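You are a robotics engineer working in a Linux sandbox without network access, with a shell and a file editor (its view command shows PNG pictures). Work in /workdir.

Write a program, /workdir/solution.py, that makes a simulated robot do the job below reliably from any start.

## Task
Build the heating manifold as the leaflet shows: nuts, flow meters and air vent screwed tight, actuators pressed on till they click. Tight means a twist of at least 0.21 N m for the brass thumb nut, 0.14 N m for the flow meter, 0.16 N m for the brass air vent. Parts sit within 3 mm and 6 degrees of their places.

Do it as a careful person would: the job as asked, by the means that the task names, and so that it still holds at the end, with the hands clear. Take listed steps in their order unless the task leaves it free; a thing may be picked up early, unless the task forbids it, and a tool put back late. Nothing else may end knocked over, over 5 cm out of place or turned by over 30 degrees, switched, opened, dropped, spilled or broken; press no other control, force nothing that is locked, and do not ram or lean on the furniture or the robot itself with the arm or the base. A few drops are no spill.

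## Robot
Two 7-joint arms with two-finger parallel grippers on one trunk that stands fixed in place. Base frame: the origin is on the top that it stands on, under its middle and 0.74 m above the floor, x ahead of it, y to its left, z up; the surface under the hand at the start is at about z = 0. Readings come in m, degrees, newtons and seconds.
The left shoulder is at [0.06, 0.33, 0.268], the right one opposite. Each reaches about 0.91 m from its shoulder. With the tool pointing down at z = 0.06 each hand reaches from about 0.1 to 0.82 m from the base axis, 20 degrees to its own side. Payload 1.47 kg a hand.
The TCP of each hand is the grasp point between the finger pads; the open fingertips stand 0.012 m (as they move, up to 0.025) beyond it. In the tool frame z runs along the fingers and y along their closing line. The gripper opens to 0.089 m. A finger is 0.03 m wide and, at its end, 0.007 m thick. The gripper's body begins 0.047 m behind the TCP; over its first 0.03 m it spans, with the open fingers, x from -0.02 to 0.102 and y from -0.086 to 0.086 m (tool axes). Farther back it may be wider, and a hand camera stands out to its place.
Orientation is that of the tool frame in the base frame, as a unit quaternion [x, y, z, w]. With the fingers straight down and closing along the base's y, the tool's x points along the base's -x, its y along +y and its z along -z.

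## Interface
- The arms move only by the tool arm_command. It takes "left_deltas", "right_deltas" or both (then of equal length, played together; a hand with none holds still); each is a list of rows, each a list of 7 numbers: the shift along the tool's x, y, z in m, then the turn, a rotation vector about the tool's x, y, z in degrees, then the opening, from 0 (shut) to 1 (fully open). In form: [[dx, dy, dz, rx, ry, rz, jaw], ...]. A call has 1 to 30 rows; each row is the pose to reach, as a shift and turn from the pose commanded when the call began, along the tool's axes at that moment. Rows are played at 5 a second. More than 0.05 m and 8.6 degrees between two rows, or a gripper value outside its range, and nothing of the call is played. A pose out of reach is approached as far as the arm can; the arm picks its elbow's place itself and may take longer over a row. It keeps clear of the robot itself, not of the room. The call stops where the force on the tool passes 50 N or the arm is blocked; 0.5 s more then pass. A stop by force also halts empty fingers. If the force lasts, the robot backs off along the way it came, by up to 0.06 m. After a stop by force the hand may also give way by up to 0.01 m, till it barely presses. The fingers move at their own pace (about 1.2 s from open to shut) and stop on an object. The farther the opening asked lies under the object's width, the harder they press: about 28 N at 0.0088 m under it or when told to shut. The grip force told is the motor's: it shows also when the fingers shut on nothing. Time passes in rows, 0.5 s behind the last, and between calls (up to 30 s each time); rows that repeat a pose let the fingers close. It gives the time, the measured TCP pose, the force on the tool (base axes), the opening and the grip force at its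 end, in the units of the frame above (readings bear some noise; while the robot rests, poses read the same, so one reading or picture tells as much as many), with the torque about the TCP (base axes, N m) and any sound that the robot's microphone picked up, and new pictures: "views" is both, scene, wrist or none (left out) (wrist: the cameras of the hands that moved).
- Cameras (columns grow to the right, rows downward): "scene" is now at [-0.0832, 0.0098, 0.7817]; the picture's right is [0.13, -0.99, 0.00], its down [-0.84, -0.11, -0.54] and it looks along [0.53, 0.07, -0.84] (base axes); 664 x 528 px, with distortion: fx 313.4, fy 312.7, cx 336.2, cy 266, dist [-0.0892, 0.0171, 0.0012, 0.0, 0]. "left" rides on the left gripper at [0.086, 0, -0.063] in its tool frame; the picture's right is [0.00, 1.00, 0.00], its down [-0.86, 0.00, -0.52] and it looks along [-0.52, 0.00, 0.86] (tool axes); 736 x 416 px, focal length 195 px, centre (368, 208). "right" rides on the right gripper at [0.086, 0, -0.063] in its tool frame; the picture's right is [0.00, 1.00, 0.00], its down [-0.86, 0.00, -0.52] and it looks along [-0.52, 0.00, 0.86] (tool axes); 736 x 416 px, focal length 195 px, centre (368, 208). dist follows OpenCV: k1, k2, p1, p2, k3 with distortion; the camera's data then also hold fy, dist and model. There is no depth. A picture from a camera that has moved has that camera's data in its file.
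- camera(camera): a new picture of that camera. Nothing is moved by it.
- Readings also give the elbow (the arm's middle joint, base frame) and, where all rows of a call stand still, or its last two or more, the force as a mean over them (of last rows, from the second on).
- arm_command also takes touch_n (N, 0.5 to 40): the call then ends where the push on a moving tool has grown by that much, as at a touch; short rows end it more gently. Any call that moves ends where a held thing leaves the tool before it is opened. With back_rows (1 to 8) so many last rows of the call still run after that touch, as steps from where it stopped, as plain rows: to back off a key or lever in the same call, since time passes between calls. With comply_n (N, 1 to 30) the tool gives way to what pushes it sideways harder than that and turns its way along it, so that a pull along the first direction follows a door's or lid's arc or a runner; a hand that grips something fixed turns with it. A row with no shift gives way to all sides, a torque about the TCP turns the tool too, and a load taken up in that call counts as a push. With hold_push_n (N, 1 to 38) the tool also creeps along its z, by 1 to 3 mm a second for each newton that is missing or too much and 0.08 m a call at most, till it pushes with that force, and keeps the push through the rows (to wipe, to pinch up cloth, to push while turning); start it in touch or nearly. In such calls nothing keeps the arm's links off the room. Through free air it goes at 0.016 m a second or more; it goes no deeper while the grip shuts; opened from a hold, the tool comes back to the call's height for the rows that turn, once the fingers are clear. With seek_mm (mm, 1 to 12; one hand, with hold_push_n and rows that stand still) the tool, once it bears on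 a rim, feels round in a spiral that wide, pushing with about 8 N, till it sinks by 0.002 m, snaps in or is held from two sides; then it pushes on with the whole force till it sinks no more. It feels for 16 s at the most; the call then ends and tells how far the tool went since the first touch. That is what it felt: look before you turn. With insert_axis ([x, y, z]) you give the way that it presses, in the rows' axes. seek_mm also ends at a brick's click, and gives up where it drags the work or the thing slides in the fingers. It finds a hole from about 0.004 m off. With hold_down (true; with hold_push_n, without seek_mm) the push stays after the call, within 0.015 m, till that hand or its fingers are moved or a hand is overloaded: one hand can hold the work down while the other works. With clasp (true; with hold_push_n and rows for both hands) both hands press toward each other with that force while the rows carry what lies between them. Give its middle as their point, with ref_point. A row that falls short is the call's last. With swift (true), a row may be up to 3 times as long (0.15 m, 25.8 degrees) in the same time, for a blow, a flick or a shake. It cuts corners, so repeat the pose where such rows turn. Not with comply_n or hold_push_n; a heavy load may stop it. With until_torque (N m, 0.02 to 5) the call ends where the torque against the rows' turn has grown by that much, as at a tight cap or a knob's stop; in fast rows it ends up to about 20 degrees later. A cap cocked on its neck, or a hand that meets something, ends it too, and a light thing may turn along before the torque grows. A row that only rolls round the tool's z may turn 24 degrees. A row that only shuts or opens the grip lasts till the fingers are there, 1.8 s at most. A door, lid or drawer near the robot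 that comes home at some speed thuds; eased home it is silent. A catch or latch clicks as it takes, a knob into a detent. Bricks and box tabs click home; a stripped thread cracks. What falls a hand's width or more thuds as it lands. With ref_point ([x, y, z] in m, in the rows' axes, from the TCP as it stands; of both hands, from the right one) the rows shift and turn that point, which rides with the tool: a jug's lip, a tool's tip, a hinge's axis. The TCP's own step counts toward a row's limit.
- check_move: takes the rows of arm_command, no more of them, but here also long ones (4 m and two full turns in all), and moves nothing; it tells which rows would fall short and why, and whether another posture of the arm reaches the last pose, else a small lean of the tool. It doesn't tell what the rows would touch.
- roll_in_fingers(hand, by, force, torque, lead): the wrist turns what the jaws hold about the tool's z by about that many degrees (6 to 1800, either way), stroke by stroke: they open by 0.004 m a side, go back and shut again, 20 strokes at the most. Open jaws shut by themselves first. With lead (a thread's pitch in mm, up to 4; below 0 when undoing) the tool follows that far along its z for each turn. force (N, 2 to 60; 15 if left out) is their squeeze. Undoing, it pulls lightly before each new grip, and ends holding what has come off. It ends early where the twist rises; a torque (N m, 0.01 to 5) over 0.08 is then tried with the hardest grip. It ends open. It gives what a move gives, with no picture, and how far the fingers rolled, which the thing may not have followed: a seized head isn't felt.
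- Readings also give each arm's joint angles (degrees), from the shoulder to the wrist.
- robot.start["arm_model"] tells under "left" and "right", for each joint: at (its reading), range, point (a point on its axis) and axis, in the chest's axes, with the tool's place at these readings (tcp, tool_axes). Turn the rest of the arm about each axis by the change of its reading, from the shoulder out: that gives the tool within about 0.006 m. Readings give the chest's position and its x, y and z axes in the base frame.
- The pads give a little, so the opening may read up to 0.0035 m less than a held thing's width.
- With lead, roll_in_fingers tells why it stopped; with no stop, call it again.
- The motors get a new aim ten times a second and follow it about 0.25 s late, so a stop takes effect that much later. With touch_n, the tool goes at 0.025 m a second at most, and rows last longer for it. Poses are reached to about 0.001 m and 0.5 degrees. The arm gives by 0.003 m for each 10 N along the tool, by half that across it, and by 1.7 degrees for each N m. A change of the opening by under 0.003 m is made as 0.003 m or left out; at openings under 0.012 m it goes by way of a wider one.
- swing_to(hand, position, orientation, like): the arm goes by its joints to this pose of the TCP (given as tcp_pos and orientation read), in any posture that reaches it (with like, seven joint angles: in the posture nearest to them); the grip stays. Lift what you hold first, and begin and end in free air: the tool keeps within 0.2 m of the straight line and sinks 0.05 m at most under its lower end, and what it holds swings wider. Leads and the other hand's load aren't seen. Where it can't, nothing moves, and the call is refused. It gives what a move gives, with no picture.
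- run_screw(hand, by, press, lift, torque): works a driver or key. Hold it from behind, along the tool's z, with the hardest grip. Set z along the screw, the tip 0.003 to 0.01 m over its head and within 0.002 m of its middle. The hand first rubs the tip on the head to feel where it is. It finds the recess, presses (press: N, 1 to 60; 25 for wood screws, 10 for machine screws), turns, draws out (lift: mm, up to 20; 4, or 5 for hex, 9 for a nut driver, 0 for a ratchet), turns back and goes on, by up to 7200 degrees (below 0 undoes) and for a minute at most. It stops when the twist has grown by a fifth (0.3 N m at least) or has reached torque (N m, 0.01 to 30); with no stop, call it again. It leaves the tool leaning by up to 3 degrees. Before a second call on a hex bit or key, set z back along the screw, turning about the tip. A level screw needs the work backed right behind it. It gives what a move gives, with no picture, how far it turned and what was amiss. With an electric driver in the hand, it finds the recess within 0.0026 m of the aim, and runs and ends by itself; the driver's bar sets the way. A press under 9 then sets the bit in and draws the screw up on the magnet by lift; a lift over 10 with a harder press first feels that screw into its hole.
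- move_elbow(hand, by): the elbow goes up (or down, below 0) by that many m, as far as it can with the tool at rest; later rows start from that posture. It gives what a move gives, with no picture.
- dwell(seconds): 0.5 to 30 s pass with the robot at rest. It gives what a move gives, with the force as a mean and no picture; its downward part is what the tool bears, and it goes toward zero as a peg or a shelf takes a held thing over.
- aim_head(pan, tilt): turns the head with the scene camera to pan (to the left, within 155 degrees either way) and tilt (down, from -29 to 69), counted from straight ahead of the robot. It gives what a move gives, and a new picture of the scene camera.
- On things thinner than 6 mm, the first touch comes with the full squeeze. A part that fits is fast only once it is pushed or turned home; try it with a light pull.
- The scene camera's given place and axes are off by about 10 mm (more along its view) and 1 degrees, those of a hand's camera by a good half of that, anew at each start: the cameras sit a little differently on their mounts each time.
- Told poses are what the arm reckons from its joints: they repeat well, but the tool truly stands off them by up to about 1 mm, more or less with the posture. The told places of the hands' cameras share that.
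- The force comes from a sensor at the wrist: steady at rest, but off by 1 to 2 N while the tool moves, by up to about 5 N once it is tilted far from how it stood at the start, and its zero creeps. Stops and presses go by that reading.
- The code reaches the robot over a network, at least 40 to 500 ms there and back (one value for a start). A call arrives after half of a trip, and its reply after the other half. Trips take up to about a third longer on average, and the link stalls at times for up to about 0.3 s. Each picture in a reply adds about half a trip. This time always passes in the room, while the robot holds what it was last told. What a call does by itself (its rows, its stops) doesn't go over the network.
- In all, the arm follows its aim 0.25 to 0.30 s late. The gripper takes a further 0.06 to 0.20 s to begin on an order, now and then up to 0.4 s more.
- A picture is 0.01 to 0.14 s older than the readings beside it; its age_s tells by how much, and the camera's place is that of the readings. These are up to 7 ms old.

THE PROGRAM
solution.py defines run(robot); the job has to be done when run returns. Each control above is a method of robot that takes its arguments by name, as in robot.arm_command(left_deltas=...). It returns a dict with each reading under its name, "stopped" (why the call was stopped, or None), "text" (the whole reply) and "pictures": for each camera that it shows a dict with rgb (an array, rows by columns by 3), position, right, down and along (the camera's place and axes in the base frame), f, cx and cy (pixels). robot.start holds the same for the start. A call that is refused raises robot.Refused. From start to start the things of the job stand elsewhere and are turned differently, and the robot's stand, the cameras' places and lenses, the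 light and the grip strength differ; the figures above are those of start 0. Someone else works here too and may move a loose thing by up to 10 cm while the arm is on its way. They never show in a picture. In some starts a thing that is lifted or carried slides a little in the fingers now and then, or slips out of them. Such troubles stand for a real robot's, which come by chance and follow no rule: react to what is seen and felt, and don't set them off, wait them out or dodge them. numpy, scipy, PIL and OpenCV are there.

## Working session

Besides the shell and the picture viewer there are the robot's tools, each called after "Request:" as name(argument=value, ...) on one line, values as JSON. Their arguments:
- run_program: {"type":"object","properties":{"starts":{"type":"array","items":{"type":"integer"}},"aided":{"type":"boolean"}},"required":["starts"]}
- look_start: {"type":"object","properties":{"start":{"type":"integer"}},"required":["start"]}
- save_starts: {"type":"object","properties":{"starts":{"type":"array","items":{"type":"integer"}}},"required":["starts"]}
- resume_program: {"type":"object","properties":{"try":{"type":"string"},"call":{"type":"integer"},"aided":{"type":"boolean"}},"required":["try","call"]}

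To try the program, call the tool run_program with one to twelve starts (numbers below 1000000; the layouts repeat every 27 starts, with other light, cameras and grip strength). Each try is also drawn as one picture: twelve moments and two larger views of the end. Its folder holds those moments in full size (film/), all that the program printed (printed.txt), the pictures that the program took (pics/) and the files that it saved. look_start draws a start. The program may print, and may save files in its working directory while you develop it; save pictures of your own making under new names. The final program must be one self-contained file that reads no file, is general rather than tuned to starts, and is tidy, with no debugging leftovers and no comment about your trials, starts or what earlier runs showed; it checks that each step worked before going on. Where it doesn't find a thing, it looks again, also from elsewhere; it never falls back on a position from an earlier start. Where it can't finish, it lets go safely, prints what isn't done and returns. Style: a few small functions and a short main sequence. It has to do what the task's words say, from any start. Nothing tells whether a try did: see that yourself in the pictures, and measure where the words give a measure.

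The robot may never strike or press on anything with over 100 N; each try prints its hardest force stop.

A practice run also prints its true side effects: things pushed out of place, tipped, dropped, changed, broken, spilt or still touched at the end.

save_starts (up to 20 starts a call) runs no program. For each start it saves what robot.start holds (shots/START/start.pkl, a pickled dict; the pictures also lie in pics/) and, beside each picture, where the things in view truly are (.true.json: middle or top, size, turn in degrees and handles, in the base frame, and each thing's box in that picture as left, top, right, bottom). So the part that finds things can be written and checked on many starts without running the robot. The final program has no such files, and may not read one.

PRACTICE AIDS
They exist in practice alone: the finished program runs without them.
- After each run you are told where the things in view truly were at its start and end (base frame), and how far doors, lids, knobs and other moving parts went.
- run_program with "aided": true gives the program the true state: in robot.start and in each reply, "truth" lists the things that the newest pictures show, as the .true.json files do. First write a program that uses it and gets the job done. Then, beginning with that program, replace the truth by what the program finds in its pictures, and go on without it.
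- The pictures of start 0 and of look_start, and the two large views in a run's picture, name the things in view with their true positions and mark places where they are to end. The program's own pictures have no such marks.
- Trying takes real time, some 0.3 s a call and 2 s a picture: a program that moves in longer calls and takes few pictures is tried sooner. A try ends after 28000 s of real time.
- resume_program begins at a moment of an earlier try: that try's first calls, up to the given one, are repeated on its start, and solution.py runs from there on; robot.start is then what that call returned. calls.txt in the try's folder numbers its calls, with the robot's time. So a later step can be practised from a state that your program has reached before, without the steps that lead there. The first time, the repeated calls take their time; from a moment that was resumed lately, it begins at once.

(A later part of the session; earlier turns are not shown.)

```bash
cd /workdir; ls dev tmp runs; wc -l dev/*.py
```

```text
dev:
__pycache__
ba.py
base.py
build.py
data.py
geo.py
harness.py
p0_head.py
p1_shapes.py
p2_see.py
p3_arm.py
p4_plan.py
p5_work.py
p6_job.py
rec.py
sheet.py
up.py
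view.py

runs:
002_start1
004_start0
005_start0
006_start0
007_start0
008_start0
009_start15
009_start3
009_start5
009_start6
010_start0

tmp:
a.png
bench.py
cal.pkl
cal1.py
cal2.py
close.pkl
close.py
close2.pkl
col.py
find1.py
find2.py
found_009_start15.pkl
found_009_start3.pkl
found_009_start5.pkl
found_009_start6.pkl
plan1.py
reach.py
shapefit.py
v1.py
v2.py
   50 dev/ba.py
   96 dev/base.py
    3 dev/build.py
   12 dev/data.py
   16 dev/geo.py
   34 dev/harness.py
   82 dev/p0_head.py
  252 dev/p1_shapes.py
  373 dev/p2_see.py
  158 dev/p3_arm.py
  188 dev/p4_plan.py
  194 dev/p5_work.py
  104 dev/p6_job.py
   20 dev/rec.py
   22 dev/sheet.py
    8 dev/up.py
   21 dev/view.py
 1633 total
```

```bash
cd /workdir/dev; cat p0_head.py p1_shapes.py
```

```text
"""Builds the heating manifold of the leaflet with two arms, guided by the hand cameras."""
import functools
import heapq
import itertools

import cv2
import numpy as np
from scipy.spatial.transform import Rotation

MM = 0.001
X, Y, Z = np.eye(3)
FULL_OPEN = 0.0888


class Trouble(Exception):
    """A step did not work out; whoever catches this looks again and tries anew."""


# ---------------------------------------------------------------- poses

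def unit(v):
    return v / (np.linalg.norm(v, axis=-1, keepdims=True) + 1e-12)


def spin(axis, degrees):
    return cv2.Rodrigues(unit(np.asarray(axis, float)) * np.radians(degrees))[0]


def rotvec(R):
    return Rotation.from_matrix(R).as_rotvec()


def angle(a, b):
    return np.degrees(np.arccos(np.clip(unit(a) @ unit(b), -1, 1)))


def turn_onto(a, b):
    """The shortest turn that takes direction a to direction b."""
    axis = np.cross(a, b)
    if np.linalg.norm(axis) < 1e-9:
        axis = np.cross(a, X if abs(unit(a)[0]) < 0.9 else Y)
    return spin(axis, angle(a, b))


class Pose:
    def __init__(self, p=(0, 0, 0), R=np.eye(3)):
        self.p, self.R = np.array(p, float), np.array(R, float)

    def __matmul__(self, other):
        return Pose(self.p + self.R @ other.p, self.R @ other.R)

    def __call__(self, points):
        return np.asarray(points) @ self.R.T + self.p

    def inv(self):
        return Pose(-self.R.T @ self.p, self.R.T)

    def local(self, points):
        return (np.asarray(points) - self.p) @ self.R

    def shifted(self, by):
        return Pose(self.p + by, self.R)

    def nudged(self, step):
        """Shifted by step[:3] and turned by the rotation vector step[3:], both in its own axes."""
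        return self @ Pose(step[:3], cv2.Rodrigues(np.array(step[3:], float))[0])

    def back(self, by):
        return self.shifted(-by * self.axis)

    def step_to(self, other):
        return np.r_[self.local(other.p), rotvec(self.R.T @ other.R)]

    @property
    def axis(self):
        return self.R[:, 2]


def pointing_down(heading, lean=0.0):
    """Tool axes. At heading 0 the camera is on the robot's side; a lean above 0 lowers the camera."""
    return spin(Z, heading) @ spin(Y, -lean).T @ np.diag([-1.0, 1.0, -1.0])


# ---------------------------------------------------------------- shapes (given in mm, kept in m)

class Round:
    """A piece turned about an upright axis; `bore` hollows it and `taper` is its radius at the top."""

    def __init__(self, look, bottom, top, radius, taper=None, bore=0.0, x=0.0, y=0.0):
        self.look, self.centre = look, np.array([x, y, 0]) * MM
        self.bottom, self.top, self.bore = bottom * MM, top * MM, bore * MM
        self.radii = np.array([radius, taper or radius]) * MM
        self.flat = top - bottom < 0.5

    def circle(self, radius, z, spacing):
        count = max(8, int(2 * np.pi * radius / spacing))
        a = np.arange(count) * 2 * np.pi / count
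        out = np.stack([np.cos(a), np.sin(a), 0 * a], 1)
        return self.centre + out * radius + Z * z, out

    def creases(self, spacing):
        rims = [(self.radii[1], self.top)] + [(self.radii[0], self.bottom)] * (not self.flat)
        rims += [(self.bore, z) for _, z in rims if self.bore]
        return [(p, np.cross(Z, out)) for p, out in (self.circle(r, z, spacing) for r, z in rims)]

    def limbs(self, eye, spacing):
        if self.top - self.bottom < 4 * MM:
            return []
        count = max(2, int((self.top - self.bottom) / spacing))
        share = (np.arange(count)[:, None] + 0.5) / count
        dx, dy = (eye - self.centre)[:2]
        half = np.arccos(min(1.0, self.radii[0] / (np.hypot(dx, dy) + 1e-9)))
        found = []
        for a in np.arctan2(dy, dx) + np.array([half, -half]):
            low, high = (np.array([r * np.cos(a), r * np.sin(a), z]) for r, z in zip(self.radii, (self.bottom, self.top)))
            found.append((self.centre + low + share * (high - low), np.tile(unit(high - low), (count, 1))))
        return found

    def skin(self, spacing):
        found = []
        count = int(np.ceil((self.top - self.bottom) / spacing)) * (not self.flat)
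        for share in (np.arange(count) + 0.5) / max(count, 1):
            radius = self.radii @ [1 - share, share]
            p, out = self.circle(radius, self.bottom + share * (self.top - self.bottom), spacing)
            found.append((p, out, 2 * np.pi * radius * (self.top - self.bottom) / count / len(p)))
        for outer, z, way in [(self.radii[1], self.top, Z), (self.radii[0], self.bottom, -Z)][:2 - self.flat]:
            count = int(np.ceil((outer - self.bore) / spacing))
            for radius in self.bore + (np.arange(count) + 0.5) / count * (outer - self.bore):
                p, out = self.circle(radius, z, spacing)
                found.append((p, 0 * out + way, 2 * np.pi * radius * (outer - self.bore) / count / len(p)))
        return found

    def span(self, start, way, radius):
        s = start[:, :2] - self.centre[:2]
        a, b = (way[:, :2] ** 2).sum(1) + 1e-18, (s * way[:, :2]).sum(1)
        root = np.sqrt(np.maximum(b * b - a * ((s * s).sum(1) - radius ** 2), 0))
        return (-b - root) / a, (-b + root) / a

    def cuts(self, start, way, slack):
        """Which of the segments from start to start + way pass through this piece."""
        if self.flat:
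            return np.zeros(len(start), bool)
        enter, leave = self.span(start, way, self.radii.min() - slack)
        t = (np.array([[self.bottom + slack], [self.top - slack]]) - start[:, 2]) / (way[:, 2] + 1e-12)
        enter, leave = np.maximum(np.maximum(enter, t.min(0)), 0), np.minimum(np.minimum(leave, t.max(0)), 1)
        if not self.bore:
            return enter < leave
        inner = self.span(start, way, self.bore + slack)
        return (enter < leave) & ((enter < inner[0]) | (leave > inner[1]))

    def distance(self, points):
        out = np.linalg.norm((points - self.centre)[..., :2], axis=-1) - self.radii.max()
        over = np.abs(points[..., 2] - (self.top + self.bottom) / 2) - (self.top - self.bottom) / 2
        return np.hypot(np.maximum(out, 0), np.maximum(over, 0)) + np.minimum(np.maximum(out, over), 0)


class Block:
    """A box; one without thickness is a printed patch. Only sharp ones are fitted by their edges."""

    def __init__(self, look, xs, ys, zs, sharp=True):
        self.look, self.sharp = look, sharp
        self.low, self.high = np.sort([xs, ys, zs], axis=1).T * MM
        self.size = self.high - self.low

    def grid(self, axes, spacing):
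        """Points spread along the given axes, at both ends of the others."""
        ticks = []
        for k in range(3):
            count = max(1, int(round(self.size[k] / spacing)))
            spread = self.low[k] + (np.arange(count) + 0.5) / count * self.size[k]
            ticks.append(spread if k in axes else np.unique([self.low[k], self.high[k]]))
        return np.stack(np.meshgrid(*ticks), -1).reshape(-1, 3)

    def creases(self, spacing):
        lines = [(self.grid([k], spacing), k) for k in range(3) if self.size[k] > 2.5 * MM and self.sharp]
        return [(p, 0 * p + np.eye(3)[k]) for p, k in lines]

    def limbs(self, eye, spacing):
        return []

    def skin(self, spacing):
        found = []
        for k in range(3):
            across = [j for j in range(3) if j != k]
            if self.size[across].min() > 0:
                p = self.grid(across, spacing)
                side = np.sign(p[:, [k]] - (self.low + self.high)[k] / 2) if self.size[k] else np.sign(p[:, [k]])
                found.append((p, side * np.eye(3)[k], self.size[across].prod() * (1 + bool(self.size[k])) / len(p)))
        return found

    def cuts(self, start, way, slack):
        if self.size.min() <= 2 * slack:
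            return np.zeros(len(start), bool)
        t = (np.array([self.low + slack, self.high - slack])[:, None] - start) / (way + 1e-12)
        return np.maximum(t.min(0).max(1), 0) < np.minimum(t.max(0).min(1), 1)

    def distance(self, points):
        out = np.abs(points - (self.low + self.high) / 2) - self.size / 2
        return np.linalg.norm(np.maximum(out, 0), axis=-1) + np.minimum(out.max(-1), 0)


class Shape:
    """Pieces in one frame; a later piece covers the skin of an earlier one."""

    def __init__(self, *pieces, spacing=3.0):
        self.pieces, self.spacing = pieces, spacing * MM
        self.creases = [line for piece in pieces for line in piece.creases(self.spacing)]
        points, normals, areas, looks = [], [], [], []
        for k, piece in enumerate(pieces):
            for p, n, area in piece.skin(1.4 * self.spacing):
                bare = np.ones(len(p), bool)
                for j, other in enumerate(pieces):
                    if j != k:
                        bare &= other.distance(p + n * 0.3 * MM * (j < k)) > 0.1 * MM * (j > k)
                points.append(p[bare])
                normals.append(n[bare])
                areas += [area] * bare.sum()
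                looks += [piece.look] * bare.sum()
        self.points, self.normals = np.vstack(points), np.vstack(normals)
        self.areas, self.looks = np.array(areas), np.array(looks)
        self.corners = np.vstack([self.points] + [p for p, _ in self.creases])
        self.middle = (self.corners.min(0) + self.corners.max(0)) / 2
        self.reach = np.linalg.norm(self.corners - self.middle, axis=1).max()

    def hides(self, points, eye, slack=0.3 * MM):
        return np.any([piece.cuts(points, eye - points, slack) for piece in self.pieces if piece.look != "clear"], 0)

    def distance(self, points):
        return np.min([piece.distance(points) for piece in self.pieces], 0)

    def upper_side(self, pose):
        """The skin that shows from above in this pose: its points, their shares of it, and their looks."""
        shares = self.areas * (self.normals @ pose.R[2])
        shown = (shares > 0.3 * self.areas) & ~self.hides(self.points, pose.local(Z))
        return pose(self.points[shown]), shares[shown] / shares[shown].sum(), self.looks[shown]

    def outline(self, eye):
        """Points and directions of the edges that show from the eye."""
        lines = self.creases + [line for piece in self.pieces for line in piece.limbs(eye, self.spacing)]
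        points, tangents = (np.vstack(part) for part in zip(*lines))
        shown = ~self.hides(points, eye)
        return points[shown], tangents[shown]


def bar_shape(colour):
    """Along x lies the bar, with the thermometer well at +x; z points up from its axis."""
    pieces = [Block("steel", (-142, 142), (-16, 16), (-12, 12)), Block("steel", (-142, 142), (-12, 12), (-16, 16)),
              Block("steel", (-142, 142), (-14.3, 14.3), (-14.3, 14.3), sharp=False),
              Round("brass", 16, 37, 9, bore=4, x=WELL), Round("brass", 16, 19, 14, x=VENT_PORT)]
    pieces.append(Round("brass", 19, 28, 6.5, x=VENT_PORT) if colour == "red" else Round("brass", 19, 25, 9, x=VENT_PORT))
    for x in PORTS:
        pieces += [Round("brass", -38, -16, 10, x=x), Round("brass", 16, 19, 14, x=x)]
        pieces.append(Round("brass", 19, 31, 8, x=x) if colour == "red" else Round("brass", 19, 31, 12.5, x=x))
    for s in (-1, 1):
        pieces += [Block("brass", (142 * s, 155 * s), (-14, 14), (-12, 12), sharp=False),
                   Block(colour, (-70, 70), (16 * s, 16 * s), (-6, 6)),
                   Block(colour, (105 * s, 109 * s), (-13, 13), (16.3, 16.3))]
        pieces += [Block(colour, (105 * s, 109 * s), (y, y), (-12, 12)) for y in (-16.3, 16.3)]
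    return Shape(*pieces, spacing=5)


def base_shape():
    """The origin is the middle of the plate's top."""
    pieces = [Block("plate", (-85, 85), (-150, 150), (-6, 0))]
    for s, colour in ((1, "red"), (-1, "blue")):
        pieces += [Block(colour, (69 * s, 81 * s), (-70, 70), (0.2, 0.2)), Block(colour, (7 * s, 21 * s), (-25, 25), (0.2, 0.2)),
                   Block("steel", (-71, 71), (78 * s, 98 * s), (0, 31), sharp=False), Round("steel", 31, 90, 3, y=STUD * s)]
        pieces += [Block("steel", (x, x + 6), (78 * s, 98 * s), (31, 50), sharp=False) for x in (-67.5, -28.5, 22.5, 61.5)]
    return Shape(*pieces, spacing=5)


def thermometer_shape(colour):
    return Shape(Round("steel", 0, 21, 3.5), Round(colour, 21, 31, 18), Round("white", 31, 31, 15.2))


def fingertip(opening):
    """How far the fingertips stand beyond the TCP: they swing on 55 mm links."""
    return np.sqrt(0.055 ** 2 - (opening / 2 - 0.009) ** 2) - 0.030


@functools.cache
def hand_shape(width, opening):
    """The hand with its camera, and the room that its fingers sweep between the two openings."""
    tip, inner, outer = fingertip(width) / MM, width / 2 / MM, opening / 2 / MM
    pieces = [Block("white", (-34, 34), (-54, 54), (-100, -47)), Round("white", -240, -100, 45)]
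    for s in (-1, 1):
        pieces += [Block("black", (-half, half), (s * inner, s * (outer + thick)), (tip - far, tip - near))
                   for half, thick, near, far in ((15, 7, 0, 14), (15, 12, 14, 42), (16, 22, 42, 56), (12, 36, 56, 66), (12, 50, 66, 85))]
    return Shape(*pieces, Block("clear", (34, 102), (-30, 30), (-90, -47)), spacing=6)


def fixtures_shape():
    """What is fixed to the bench around the base: rests for the bars, pegs for the thermometers, and a label."""
    rests = [Block("wood", (x - 8, x + 8), (y - 28, y + 28), (-6, 20)) for x in (-88, 88) for y in (244, 334)]
    pegs = [Round("wood", -6, 20, 11, x=70, y=y) for y in (-292, -362)]
    return Shape(*rests, *pegs, Block("white", (265, 305), (-410, -245), (-7, -5)))


PORTS, WELL, VENT_PORT, STUD, BAR_OFFSET = (-50, 0, 50), 127, -127, 88, 45
MAT_TOP, PLATE_TOP = 0.009, 0.015
SHAPES = {
    "base": base_shape(),
    "fixtures": fixtures_shape(),
    "leaflet": Shape(Block("white", (0, 150), (-214, 214), (-10, 305)), spacing=8),
    "robot": Shape(Round("black", 0, 400, 32), Round("black", 0, 12, 55), *(Round("white", 0, top, radius, x=60, y=y)
                   for y in (-330, 330) for top, radius in ((12, 66), (330, 50))),
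                   *(Block("white", (-40, 20), (y - 30, y + 30), (0, 70)) for y in (-330, 330)), spacing=8),
    "red bar": bar_shape("red"),
    "blue bar": bar_shape("blue"),
    "strap": Shape(Block("steel", (-66, 66), (-10, 10), (0, 10)), Block("steel", (-66, -62), (-10, 10), (-5, 0), False),
                   Block("steel", (62, 66), (-10, 10), (-5, 0), False), Round("black", 10, 10, 4)),
    "nut": Shape(Round("brass", 0, 5.5, 7), Round("brass", 5.5, 14, 14), Round("black", 14, 14, 2.5)),
    "meter": Shape(Round("brass", 0, 15, 12.5), Round("black", 15, 27, 9.5), Round("clear", 27, 62, 7)),
    "collar": Shape(Round("red", 0, 13, 15.3, bore=9.8)),
    "vent": Shape(Round("brass", 0, 14, 11.5), Round("brass", 14, 47, 15), Round("black", 47, 56, 4.2)),
    "actuator": Shape(Round("grey", 0, 8.2, 17.8), Round("white", 8.2, 31, 21), Round("grey", 31, 34.2, 21), Round("white", 34.2, 45.5, 21),
                      Round("white", 45.5, 50, 21, 17), Round("blue", 50, 51, 9.2)),
    "red thermometer": thermometer_shape("red"),
    "blue thermometer": thermometer_shape("blue"),
}

PARTS = {"red bar": 1, "blue bar": 1, "strap": 2, "nut": 2, "meter": 3, "collar": 3, "vent": 1, "actuator": 3,
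         "red thermometer": 1, "blue thermometer": 1}
ROUND = set(PARTS) - {"red bar", "blue bar", "strap"}

# The ways in which a thing can rest, each with the headings that look different.
UPRIGHT, AROUND, LEANING = (np.eye(3), [0]), range(0, 360, 20), 35
RESTS = {"base": [UPRIGHT], "strap": [(np.eye(3), range(0, 180, 6))],
         "nut": [UPRIGHT, (spin(Y, LEANING), AROUND[::2])], "collar": [UPRIGHT, (spin(Y, LEANING), AROUND[::2])],
         "meter": [UPRIGHT, (spin(Y, 97), AROUND)], "vent": [UPRIGHT, (spin(Y, 90), AROUND)],
         "actuator": [UPRIGHT, (spin(Y, 90), AROUND)]}
for colour in ("red", "blue"):
    RESTS[colour + " bar"] = [(spin(X, roll), range(0, 360, 5)) for roll in (0, 90, -90)]
    RESTS[colour + " thermometer"] = [UPRIGHT, (spin(Y, 53), AROUND[::2]), (spin(Y, 180), [0])]
```

```bash
cd /workdir/dev; cat p2_see.py
```

```text
# ---------------------------------------------------------------- pictures

CAMERA = Pose([0.086, 0, -0.063], np.array([[0, 1, 0], [-0.8557, 0, -0.5175], [-0.5175, 0, 0.8557]]).T)
MAT_TINT = np.array([-0.3, 0.21, 0.0])

# Each look is a mixture over log(red / green), log(green / blue) and log(brightness / that of the mat):
# share, three means, three spreads.
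LOOKS = {
    "mat": [(0.8, -0.3, 0.21, 0.0, 0.06, 0.05, 0.2), (0.2, -0.25, 0.2, -0.5, 0.1, 0.08, 0.4)],
    "wood": [(0.8, 0.28, 0.47, 0.55, 0.05, 0.08, 0.25), (0.2, 0.28, 0.45, 0.0, 0.08, 0.12, 0.4)],
    "red": [(1.0, 1.0, 0.1, -0.2, 0.35, 0.2, 0.5)],
    "blue": [(1.0, -0.5, -0.5, 0.1, 0.25, 0.2, 0.5)],
    "brass": [(1.0, 0.3, 0.9, 0.1, 0.15, 0.35, 0.7)],
    "white": [(1.0, 0.07, 0.09, 0.9, 0.06, 0.07, 0.35)],
    "grey": [(1.0, 0.03, 0.03, 0.3, 0.07, 0.08, 0.6)],
    "steel": [(1.0, 0.03, 0.03, 0.4, 0.08, 0.1, 0.6)],
    "black": [(1.0, 0.05, 0.1, -0.7, 0.15, 0.15, 0.45)],
    "clear": [(1.0, 0.05, 0.1, -0.1, 0.2, 0.15, 0.45)],
    "plate": [(1.0, -0.04, -0.07, 0.1, 0.05, 0.05, 0.3)],
}
TINT_LOW, TINT_STEP, TINT_BINS = np.array([-1.2, -1.2, -2.0]), np.array([0.04, 0.04, 0.125]), (80, 80, 32)


def evidence_table():
    """For each tint and look: the log odds of that look against the bare bench. The last row says nothing."""
    tints = TINT_LOW + TINT_STEP * (np.indices(TINT_BINS).reshape(3, -1).T + 0.5)
    odds = {}
    for look, blobs in LOOKS.items():
        odds[look] = 0.004 + sum(share * np.exp(-0.5 * (((tints - blob[:3]) / blob[3:]) ** 2).sum(1)) / np.prod(blob[3:]) / 15.75
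                                 for share, *blob in blobs)
    bench = 0.45 * (odds["mat"] + odds["wood"]) + 0.1 * np.mean(list(odds.values()), 0)
    table = np.clip(np.log(np.array(list(odds.values())) / bench), -2.5, 2.0).T
    return np.vstack([table, np.zeros(len(LOOKS))]).astype(np.float32)


EVIDENCE = evidence_table()


def sample(image, uv):
    flat = np.ascontiguousarray(uv.reshape(-1, 2), np.float32)
    count = len(flat)
    flat = np.resize(flat, (count // 1024 + 1, 1024, 2))
    values = cv2.remap(image, flat, None, cv2.INTER_LINEAR, borderMode=cv2.BORDER_REPLICATE)
    return values.reshape(-1, *image.shape[2:])[:count].reshape(*uv.shape[:-1], *image.shape[2:])


def balanced_tints(rgb):
    """Each pixel's tint, with the colour cast and the exposure taken from the mat."""
    logs = np.log(cv2.GaussianBlur(rgb.astype(np.float32), (0, 0), 0.7) + 4)
    tints = logs @ np.array([[1, 0, 1 / 3], [-1, 1, 1 / 3], [0, -1, 1 / 3]], np.float32)
    mat = tints[(np.abs(tints[..., :2] - MAT_TINT[:2]) < 0.15).all(-1)]
    return tints - (np.median(mat, axis=0) - MAT_TINT if len(mat) > 3000 else [0, 0, 4.25])


class Thing:
    def __init__(self, kind, pose, shape=None):
        self.kind, self.shape, self.pose = kind, shape or SHAPES[kind], pose

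    @property
    def middle(self):
        return self.pose(self.shape.middle)

    @property
    def corners(self):
        return self.pose(self.shape.corners)

    def distance(self, points):
        return self.shape.distance(self.pose.local(points))

    def at(self, pose):
        return Thing(self.kind, pose, self.shape)

    def moved(self, turn=np.eye(3), shift=0.0):
        """The thing turned about its middle and shifted."""
        return self.at(Pose(self.middle + shift + turn @ (self.pose.p - self.middle), turn @ self.pose.R))

    def hides(self, points, eye, slack=0.3 * MM):
        points, eye = self.pose.local(points), self.pose.local(eye)
        near = np.linalg.norm(np.cross(self.shape.middle - eye, unit(points - eye)), axis=1) < self.shape.reach + 3 * MM
        if near.any():
            near[near] = self.shape.hides(points[near], eye, slack)
        return near


def edge_field(tones):
    """For each pixel, how clearly an edge peaks there, as a vector at twice the angle of its normal (length to 127)."""
    gx, gy = (cv2.Sobel(tones, -1, k, 1 - k, scale=0.25) for k in (1, 0))
    xx, yy, xy = (cv2.GaussianBlur(product.sum(-1), (0, 0), 0.6) for product in (gx * gx, gy * gy, gx * gy))
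    peak = cv2.dilate(xx + yy, np.ones((3, 3))) + 0.06 ** 2
    return (127 * np.stack([xx - yy, 2 * xy], -1) / peak[..., None]).astype(np.int8)


class Picture:
    """A hand camera's picture; `mount` is how the camera truly sits, from where it is told to be."""

    def __init__(self, data, opening, mount):
        axes = np.array([data["right"], data["down"], data["along"]]).T
        self.told = Pose(data["position"], Rotation.from_matrix(axes).as_matrix())
        self.tool, self.camera = self.told @ CAMERA.inv(), self.told @ mount
        self.focal, self.centre = data["f"], np.array([data["cx"], data["cy"]]) - 0.5
        self.rgb, self.size = data["rgb"], np.array(data["rgb"].shape[1::-1])
        self.field = edge_field(self.tones(self.rgb))
        bins = ((balanced_tints(self.rgb) - TINT_LOW) / TINT_STEP).astype(int)
        self.tints = np.ravel_multi_index(np.moveaxis(bins, -1, 0), TINT_BINS, mode="clip").astype(np.int32)
        self.hand = Thing("hand", self.tool, hand_shape(round(opening, 3), round(opening, 3)))

    @staticmethod
    def tones(rgb):
        """Colours on a scale where a change of hue counts for more than one of brightness."""
        logs = np.log(rgb.astype(np.float32) + 25)
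        return logs - 0.72 * logs.mean(-1, keepdims=True)

    def project(self, points, camera=None):
        q = (camera or self.camera).local(points)
        return self.centre + self.focal * q[..., :2] / np.maximum(q[..., 2:], 1e-3)

    def rays(self, uv):
        q = (np.asarray(uv) - self.centre) / self.focal
        return unit(np.concatenate([q, np.ones_like(q[..., :1])], -1) @ self.camera.R.T)

    def shows(self, points, others=()):
        """Which points are in the picture and behind neither the hand nor one of the other things."""
        uv = self.project(points)
        shown = ((uv > 3) & (uv < self.size - 4)).all(-1)
        low = shown & (uv[:, 1] > 215)
        if low.any():
            shown[low] = ~self.hand.hides(points[low], self.camera.p, -MM)
        for other in others:
            shown &= ~other.hides(points, self.camera.p)
        return shown

    def unexplained(self, known):
        """The tints, blanked where the hand or a known thing is seen."""
        uv = np.stack(np.meshgrid(*(np.arange(1.5, side, 4) for side in self.size)), -1)
        shown = self.shows(self.camera.p + self.rays(uv.reshape(-1, 2)), known).reshape(uv.shape[:2])
        return np.where(shown.repeat(4, 0).repeat(4, 1)[:self.size[1], :self.size[0]], self.tints, -1)

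    def lookup(self, image, points):
        u, v = np.moveaxis(np.clip(np.rint(self.project(points)), 0, self.size - 1).astype(int), -1, 0)
        return image[v, u]

    def outline(self, thing, others=()):
        """The thing's edges that show: their points in its frame, and their places and normals in the picture."""
        points, tangents = thing.shape.outline(thing.pose.local(self.camera.p))
        uv = self.project(thing.pose(points))
        along = self.project(thing.pose(points + tangents * MM)) - uv
        length = np.linalg.norm(along, axis=1)
        keep = self.shows(thing.pose(points), others) & (length > 0.25 * length.max(initial=0))
        return points[keep], uv[keep], unit(along[keep][:, ::-1] * [1, -1])

    def edges_near(self, uv, normals, span):
        """For each place, how far along its normal the best edge lies, and how clear that edge is (0 to 1)."""
        steps = np.arange(-span - 1, span + 1.01, 0.5)
        lines = uv[:, None] + steps[:, None] * normals[:, None]
        sideways = normals[:, None, ::-1] * [1, -1]
        profile = self.tones(np.mean([sample(self.rgb, lines + k * sideways) for k in (-1, 0, 1)], 0))
        slope = np.linalg.norm(profile[:, 2:] - profile[:, :-2], axis=-1)
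        before, here, after = slope[:, :-2], slope[:, 1:-1], slope[:, 2:]
        merit = (here >= before) * (here > after) * here / (here + 0.06) * np.exp(-(steps[2:-2] / span) ** 2)
        rows, best = np.arange(len(uv)), merit.argmax(1)
        a, b, c = before[rows, best], here[rows, best], after[rows, best]
        offset = steps[2:-2][best] + 0.25 * np.clip((a - c) / (a - 2 * b + c - 1e-9), -1, 1)
        return offset, (merit.max(1, initial=0) > 0) * b * b / (b * b + 0.04 ** 2)

    def edge_match(self, thing, others, span):
        """The thing's edge points, with the places, normals and clearness of the nearest edges in the picture."""
        points, uv, normals = self.outline(thing, others)
        offset, weight = self.edges_near(uv, normals, span)
        return points, uv + normals * offset[:, None], normals, weight

    def misses(self, match, pose, camera=None):
        points, uv, normals, _ = match
        return ((self.project(pose(points), camera) - uv) * normals).sum(1)

    def agreement(self, thing, others, turns, shifts):
        """For each turn about its middle and shift of the thing: colour evidence, pixels covered, edge evidence, edge length."""
        shape, eye, middle = thing.shape, thing.pose.local(self.camera.p), thing.middle
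        moved = lambda points: (points - middle) @ turns.transpose(0, 2, 1) + (middle + shifts)[:, None]
        way = eye - shape.points
        pixels = shape.areas * (unit(way) * shape.normals).sum(1) * self.focal ** 2 / (way * way).sum(1)
        shown = pixels > 0
        shown[shown] = ~shape.hides(shape.points[shown], eye)
        points = thing.pose(shape.points[shown])
        pixels = pixels[shown] * self.shows(points, others)
        own = self.shows(points + 0.1 * unit(points - self.camera.p), [other for other in others if other.kind in PARTS])
        colours = EVIDENCE[self.lookup(self.tints, moved(points)), [list(LOOKS).index(look) for look in shape.looks[shown]]]
        points, _, normals = self.outline(thing, others)
        nx, ny = normals.T
        edges = (self.lookup(self.field, moved(thing.pose(points))) * np.c_[nx * nx - ny * ny, 2 * nx * ny]).sum((1, 2)) / 127
        spacing = shape.spacing * self.focal / np.linalg.norm(eye - shape.middle)
        return np.array(np.broadcast_arrays(np.where(own, colours, np.minimum(colours, 0)) @ pixels, pixels.sum(), edges * spacing, len(points) * spacing))


# ---------------------------------------------------------------- fitting shapes to pictures

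def robust_step(misses, weights, x, leeway, span):
    """One Gauss-Newton step on the misses (pixels); `leeway` is how far each parameter may plausibly be from 0."""
    now = misses(x)
    J = np.stack([(misses(x + step) - now) / 1e-5 for step in np.eye(len(x)) * 1e-5], 1)
    stiffness, step = np.diag(2.0 / np.asarray(leeway, float) ** 2), 0 * x
    for scale in (0.6 * span, 0.3 * span, 0.3 * span, 0.25 * span):
        w = weights / (1 + ((now + J @ step) / scale) ** 2) ** 2
        step = np.linalg.solve(J.T @ (J * w[:, None]) + stiffness, -J.T @ (w * now) - stiffness @ x)
    return x + step


def fit(thing, pictures, others=(), leeway=(0.008, 0.008, 0.004, 0.3, 0.3, 0.3), spans=(4, 3, 3, 2, 2), axes=np.eye(3)):
    """The thing, shifted along and turned about the given axes till its edges lie on those of the pictures."""
    pivot = Pose(thing.middle, axes)
    seat, x = pivot.inv() @ thing.pose, np.zeros(6)
    for span in spans:
        moved = thing.at(pivot.nudged(x) @ seat)
        matches = [(picture, picture.edge_match(moved, others, span)) for picture in pictures]
        misses = lambda y: np.concatenate([picture.misses(match, pivot.nudged(y) @ seat) for picture, match in matches])
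        x = robust_step(misses, np.concatenate([match[-1] for _, match in matches]), x, leeway, span)
    return thing.at(pivot.nudged(x) @ seat)


def likeness(thing, pictures, others=(), turns=np.eye(3)[None], shifts=np.zeros((1, 3))):
    """How well the colours (-2.5 to 2) and the edges (-1 to 1) of the pictures agree with the thing."""
    colours, pixels, edges, length = sum(picture.agreement(thing, others, turns, shifts) for picture in pictures)
    return colours / (pixels + 30), edges / (length + 15)


def settle(thing, pictures, others, spread, axes=np.eye(3), shares=(1.0, 0.8, 0.55, 0.35)):
    """The thing, moved to the best pose nearby by trying many at a time in a narrowing spread."""
    dice = np.random.default_rng(0)
    for share in shares:
        steps = dice.normal(size=(150, 6)) * spread * share
        steps = np.c_[steps[:, :3] @ axes.T, steps[:, 3:] @ axes.T]
        colours, edges = likeness(thing, pictures, others, Rotation.from_rotvec(steps[:, 3:]).as_matrix(), steps[:, :3])
        step = steps[np.argsort(colours + 2 * edges)[-4:]].mean(0)
        thing = thing.moved(Rotation.from_rotvec(step[3:]).as_matrix(), step[:3])
    return thing


def best_views(thing, pictures, others=(), count=3):
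    points = thing.pose(thing.shape.points[::len(thing.shape.points) // 20])
    worth = [picture.shows(points, others).mean() / np.linalg.norm(picture.camera.p - thing.middle) ** 3 for picture in pictures]
    return [pictures[k] for k in np.argsort(worth)[::-1][:count] if worth[k] > 0.15 * max(worth) or worth[k] == max(worth)]


def rough_base(picture):
    guesses = Survey([picture], [], (0.15, -0.35), (0.68, 0.35)).candidates("base", 1, lambda points: MAT_TOP)
    if not guesses:
        raise Trouble("the base is not in view")
    return fit(guesses[0], [picture], leeway=[0.02] * 3 + [0.03] * 3, spans=(6, 4, 3, 2, 2))


def calibrate(pictures):
    """The camera's mount and the base's pose, from pictures of the base taken from several sides."""
    alone = [rough_base(picture) for picture in pictures]
    matches = [(picture, picture.edge_match(base, [], 2)) for picture, base in zip(pictures, alone)]
    base = Pose([*np.mean([thing.pose.p for thing in alone], 0)[:2], PLATE_TOP])
    misses = lambda y: np.concatenate([picture.misses(match, base.nudged(y[6:]), picture.told.nudged(y[:6])) for picture, match in matches])
    weights, x = np.concatenate([match[-1] for _, match in matches]), np.zeros(12)
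    for span in (40, 10, 3, 2, 2):
        x = robust_step(misses, weights, x, [0.006] * 3 + [0.01] * 3 + [0.03, 0.03, 1e-4, 1e-4, 1e-4, 0.02], span)
    return Pose().nudged(x[:6]), base.nudged(x[6:]), np.median(np.abs(misses(x)))


# ---------------------------------------------------------------- finding things

class Survey:
    """The colour evidence of several pictures, gathered on level grids over a patch of the bench."""
    LEVEL = 6 * MM

    def __init__(self, pictures, known, low, high, cell=3 * MM):
        self.cell = cell
        self.views = [(picture, picture.unexplained(known)) for picture in pictures]
        self.grid = np.stack(np.meshgrid(*(np.arange(a, b, self.cell) for a, b in zip(low, high)), 0.0, indexing="ij"), -1)[:, :, 0]
        self.levels = {}

    def level(self, k):
        if k not in self.levels:
            points = self.grid + Z * k * self.LEVEL
            total, weights = np.zeros((*points.shape[:2], len(LOOKS)), np.float32), 1.0
            for picture, tints in self.views:
                seen, way = picture.lookup(tints, points), picture.camera.p - points
                weight = ((seen >= 0) * way[..., 2] ** 2 / (way * way).sum(-1) ** 2.5).astype(np.float32)[..., None]
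                total, weights = total + weight * EVIDENCE[seen], weights + weight
            self.levels[k] = np.ascontiguousarray(np.moveaxis(total / weights, -1, 0))
        return self.levels[k]

    def scores(self, shape, pose):
        """For each cell, the evidence for the shape's upper side, less that for more of the same around it."""
        points, shares, looks = shape.upper_side(pose)
        around = np.vstack([points[::3] + 7 * MM * way for way in (X, Y, -X, -Y)])
        bare = shape.distance(pose.local(around)) > 5.5 * MM
        looks = np.array([list(LOOKS).index(look) for look in looks])
        points, looks = np.vstack([points, around[bare]]), np.r_[looks, np.tile(looks[::3], 4)[bare]]
        shares = np.r_[shares, np.full(bare.sum(), -0.6 / max(bare.sum(), 1))]
        cells, which = np.unique(np.c_[np.rint(points / [self.cell, self.cell, self.LEVEL]).astype(int), looks], axis=0, return_inverse=True)
        rows, columns = self.grid.shape[:2]
        total = np.zeros((rows, columns), np.float32)
        for (i, j, k, look), share in zip(cells, np.bincount(which.ravel(), shares).astype(np.float32)):
            if abs(i) < rows and abs(j) < columns:
                total[max(-i, 0):rows - max(i, 0), max(-j, 0):columns - max(j, 0)] += \
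                    share * self.level(k)[look, max(i, 0):rows + min(i, 0), max(j, 0):columns + min(j, 0)]
        return total

    def candidates(self, kind, count, ground):
        """The likeliest places of a thing of this kind, in each of the ways it can rest."""
        shape, found = SHAPES[kind], []
        floor = ground(self.grid) + 0 * self.grid[..., 0]
        for rest, headings in RESTS[kind]:
            best, poses = np.full(floor.shape, -9.0), {}
            choice = np.zeros(floor.shape, int)
            for n, (heading, z) in enumerate((heading, z) for heading in headings for z in np.unique(floor)):
                R = spin(Z, heading) @ rest
                poses[n] = Pose(Z * (z - (shape.corners @ R[2]).min()) - R @ shape.middle * [1, 1, 0], R)
                scores = np.where(floor == z, self.scores(shape, poses[n]), -9.0)
                choice[scores > best], best = n, np.maximum(best, scores)
            peaks = np.argwhere((best == cv2.dilate(best, np.ones((5, 5)))) & (best > 0.5))
            for i, j in sorted(peaks, key=lambda cell: -best[tuple(cell)])[:count]:
                found.append((best[i, j], Thing(kind, poses[choice[i, j]].shifted(self.grid[i, j]))))
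        return [thing for _, thing in sorted(found, key=lambda item: -item[0])]


def merit(thing, pictures, others):
    colour, edges = likeness(thing, pictures, others)
    return (min(colour[0] + 3 * edges[0] - 1.2, 11 * edges[0] - 2.2, 6 * colour[0] - 1.5)) * thing.shape.areas.sum() ** 0.5


def at_rest(thing, ground):
    """The thing laid down in the nearest of the ways it can rest on level ground."""
    up = thing.pose.R[2]
    facing = spin(Z, np.degrees(np.arctan2(up[1], -up[0])) * -(thing.kind in ROUND))
    rests = [facing @ rest[2] for rest, _ in RESTS[thing.kind] if abs(angle(rest[2], Z) - LEANING) > 1]
    laid = thing.moved(turn_onto(thing.pose.R @ max(rests, key=up.dot), Z))
    corners = laid.corners
    return laid.moved(shift=Z * (ground(corners) - corners[:, 2]).max())


def polished(guess, views, known, ground):
    """The guess fitted to the views. A round thing that lies may point another way; most things rest on level ground."""
    judge = lambda thing: merit(thing, views, known)
    turning = np.array([0.005, 0.005, 0.007]) / guess.shape.reach if guess.kind in ROUND else [0.02, 0.02, 0.04]
    spread, starts = np.r_[0.003, 0.003, 0.002, turning], [guess]
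    if guess.kind in ROUND and abs(guess.pose.axis[2]) < 0.5:
        turns = range(0, 360, 45) if guess.kind in ("actuator", "vent") else (0, 180)
        starts = [settle(guess.moved(spin(Z, turn)), views[:2], known, spread * [1, 1, 0.5, 0.3, 0.3, 1], shares=(1.0, 0.7)) for turn in turns]
        starts = sorted(starts, key=judge)[-2:]
    free = max((fit(settle(start, views, known, spread), views, known, spans=(3, 2, 2)) for start in starts), key=judge)
    level = fit(at_rest(free, ground), views, known, (0.008, 0.008, 0.0005, 0.003, 0.003, 0.3), (3, 2, 2))
    return level if judge(level) > judge(free) - 0.06 * abs(judge(free)) else free


def find(wanted, survey, pictures, known, ground):
    """The best explanation of the survey's pictures by at most so many things of each kind."""
    trials, found = [], []
    for kind, count in wanted.items():
        for guess in survey.candidates(kind, count + 1, ground):
            near = [other for other in known if other.distance(guess.middle) < guess.shape.reach + 0.12]
            views = best_views(guess, pictures, near)
            if likeness(guess, views, near)[0][0] > -0.2:
                thing = polished(guess, views, near, ground)
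                trials.append((merit(thing, views, known), thing, views))
    while trials:
        trials.sort(key=lambda trial: trial[0])
        before, thing, views = trials.pop()
        if before < 0:
            break
        if any(other.distance(thing.middle) < 0 for other in known + found):
            continue
        now = merit(thing, views, known + found)
        if now < before - 1e-3:
            trials.append((now, thing, views))
        elif sum(other.kind == thing.kind for other in found) < wanted[thing.kind]:
            found.append(thing)
    return found
```

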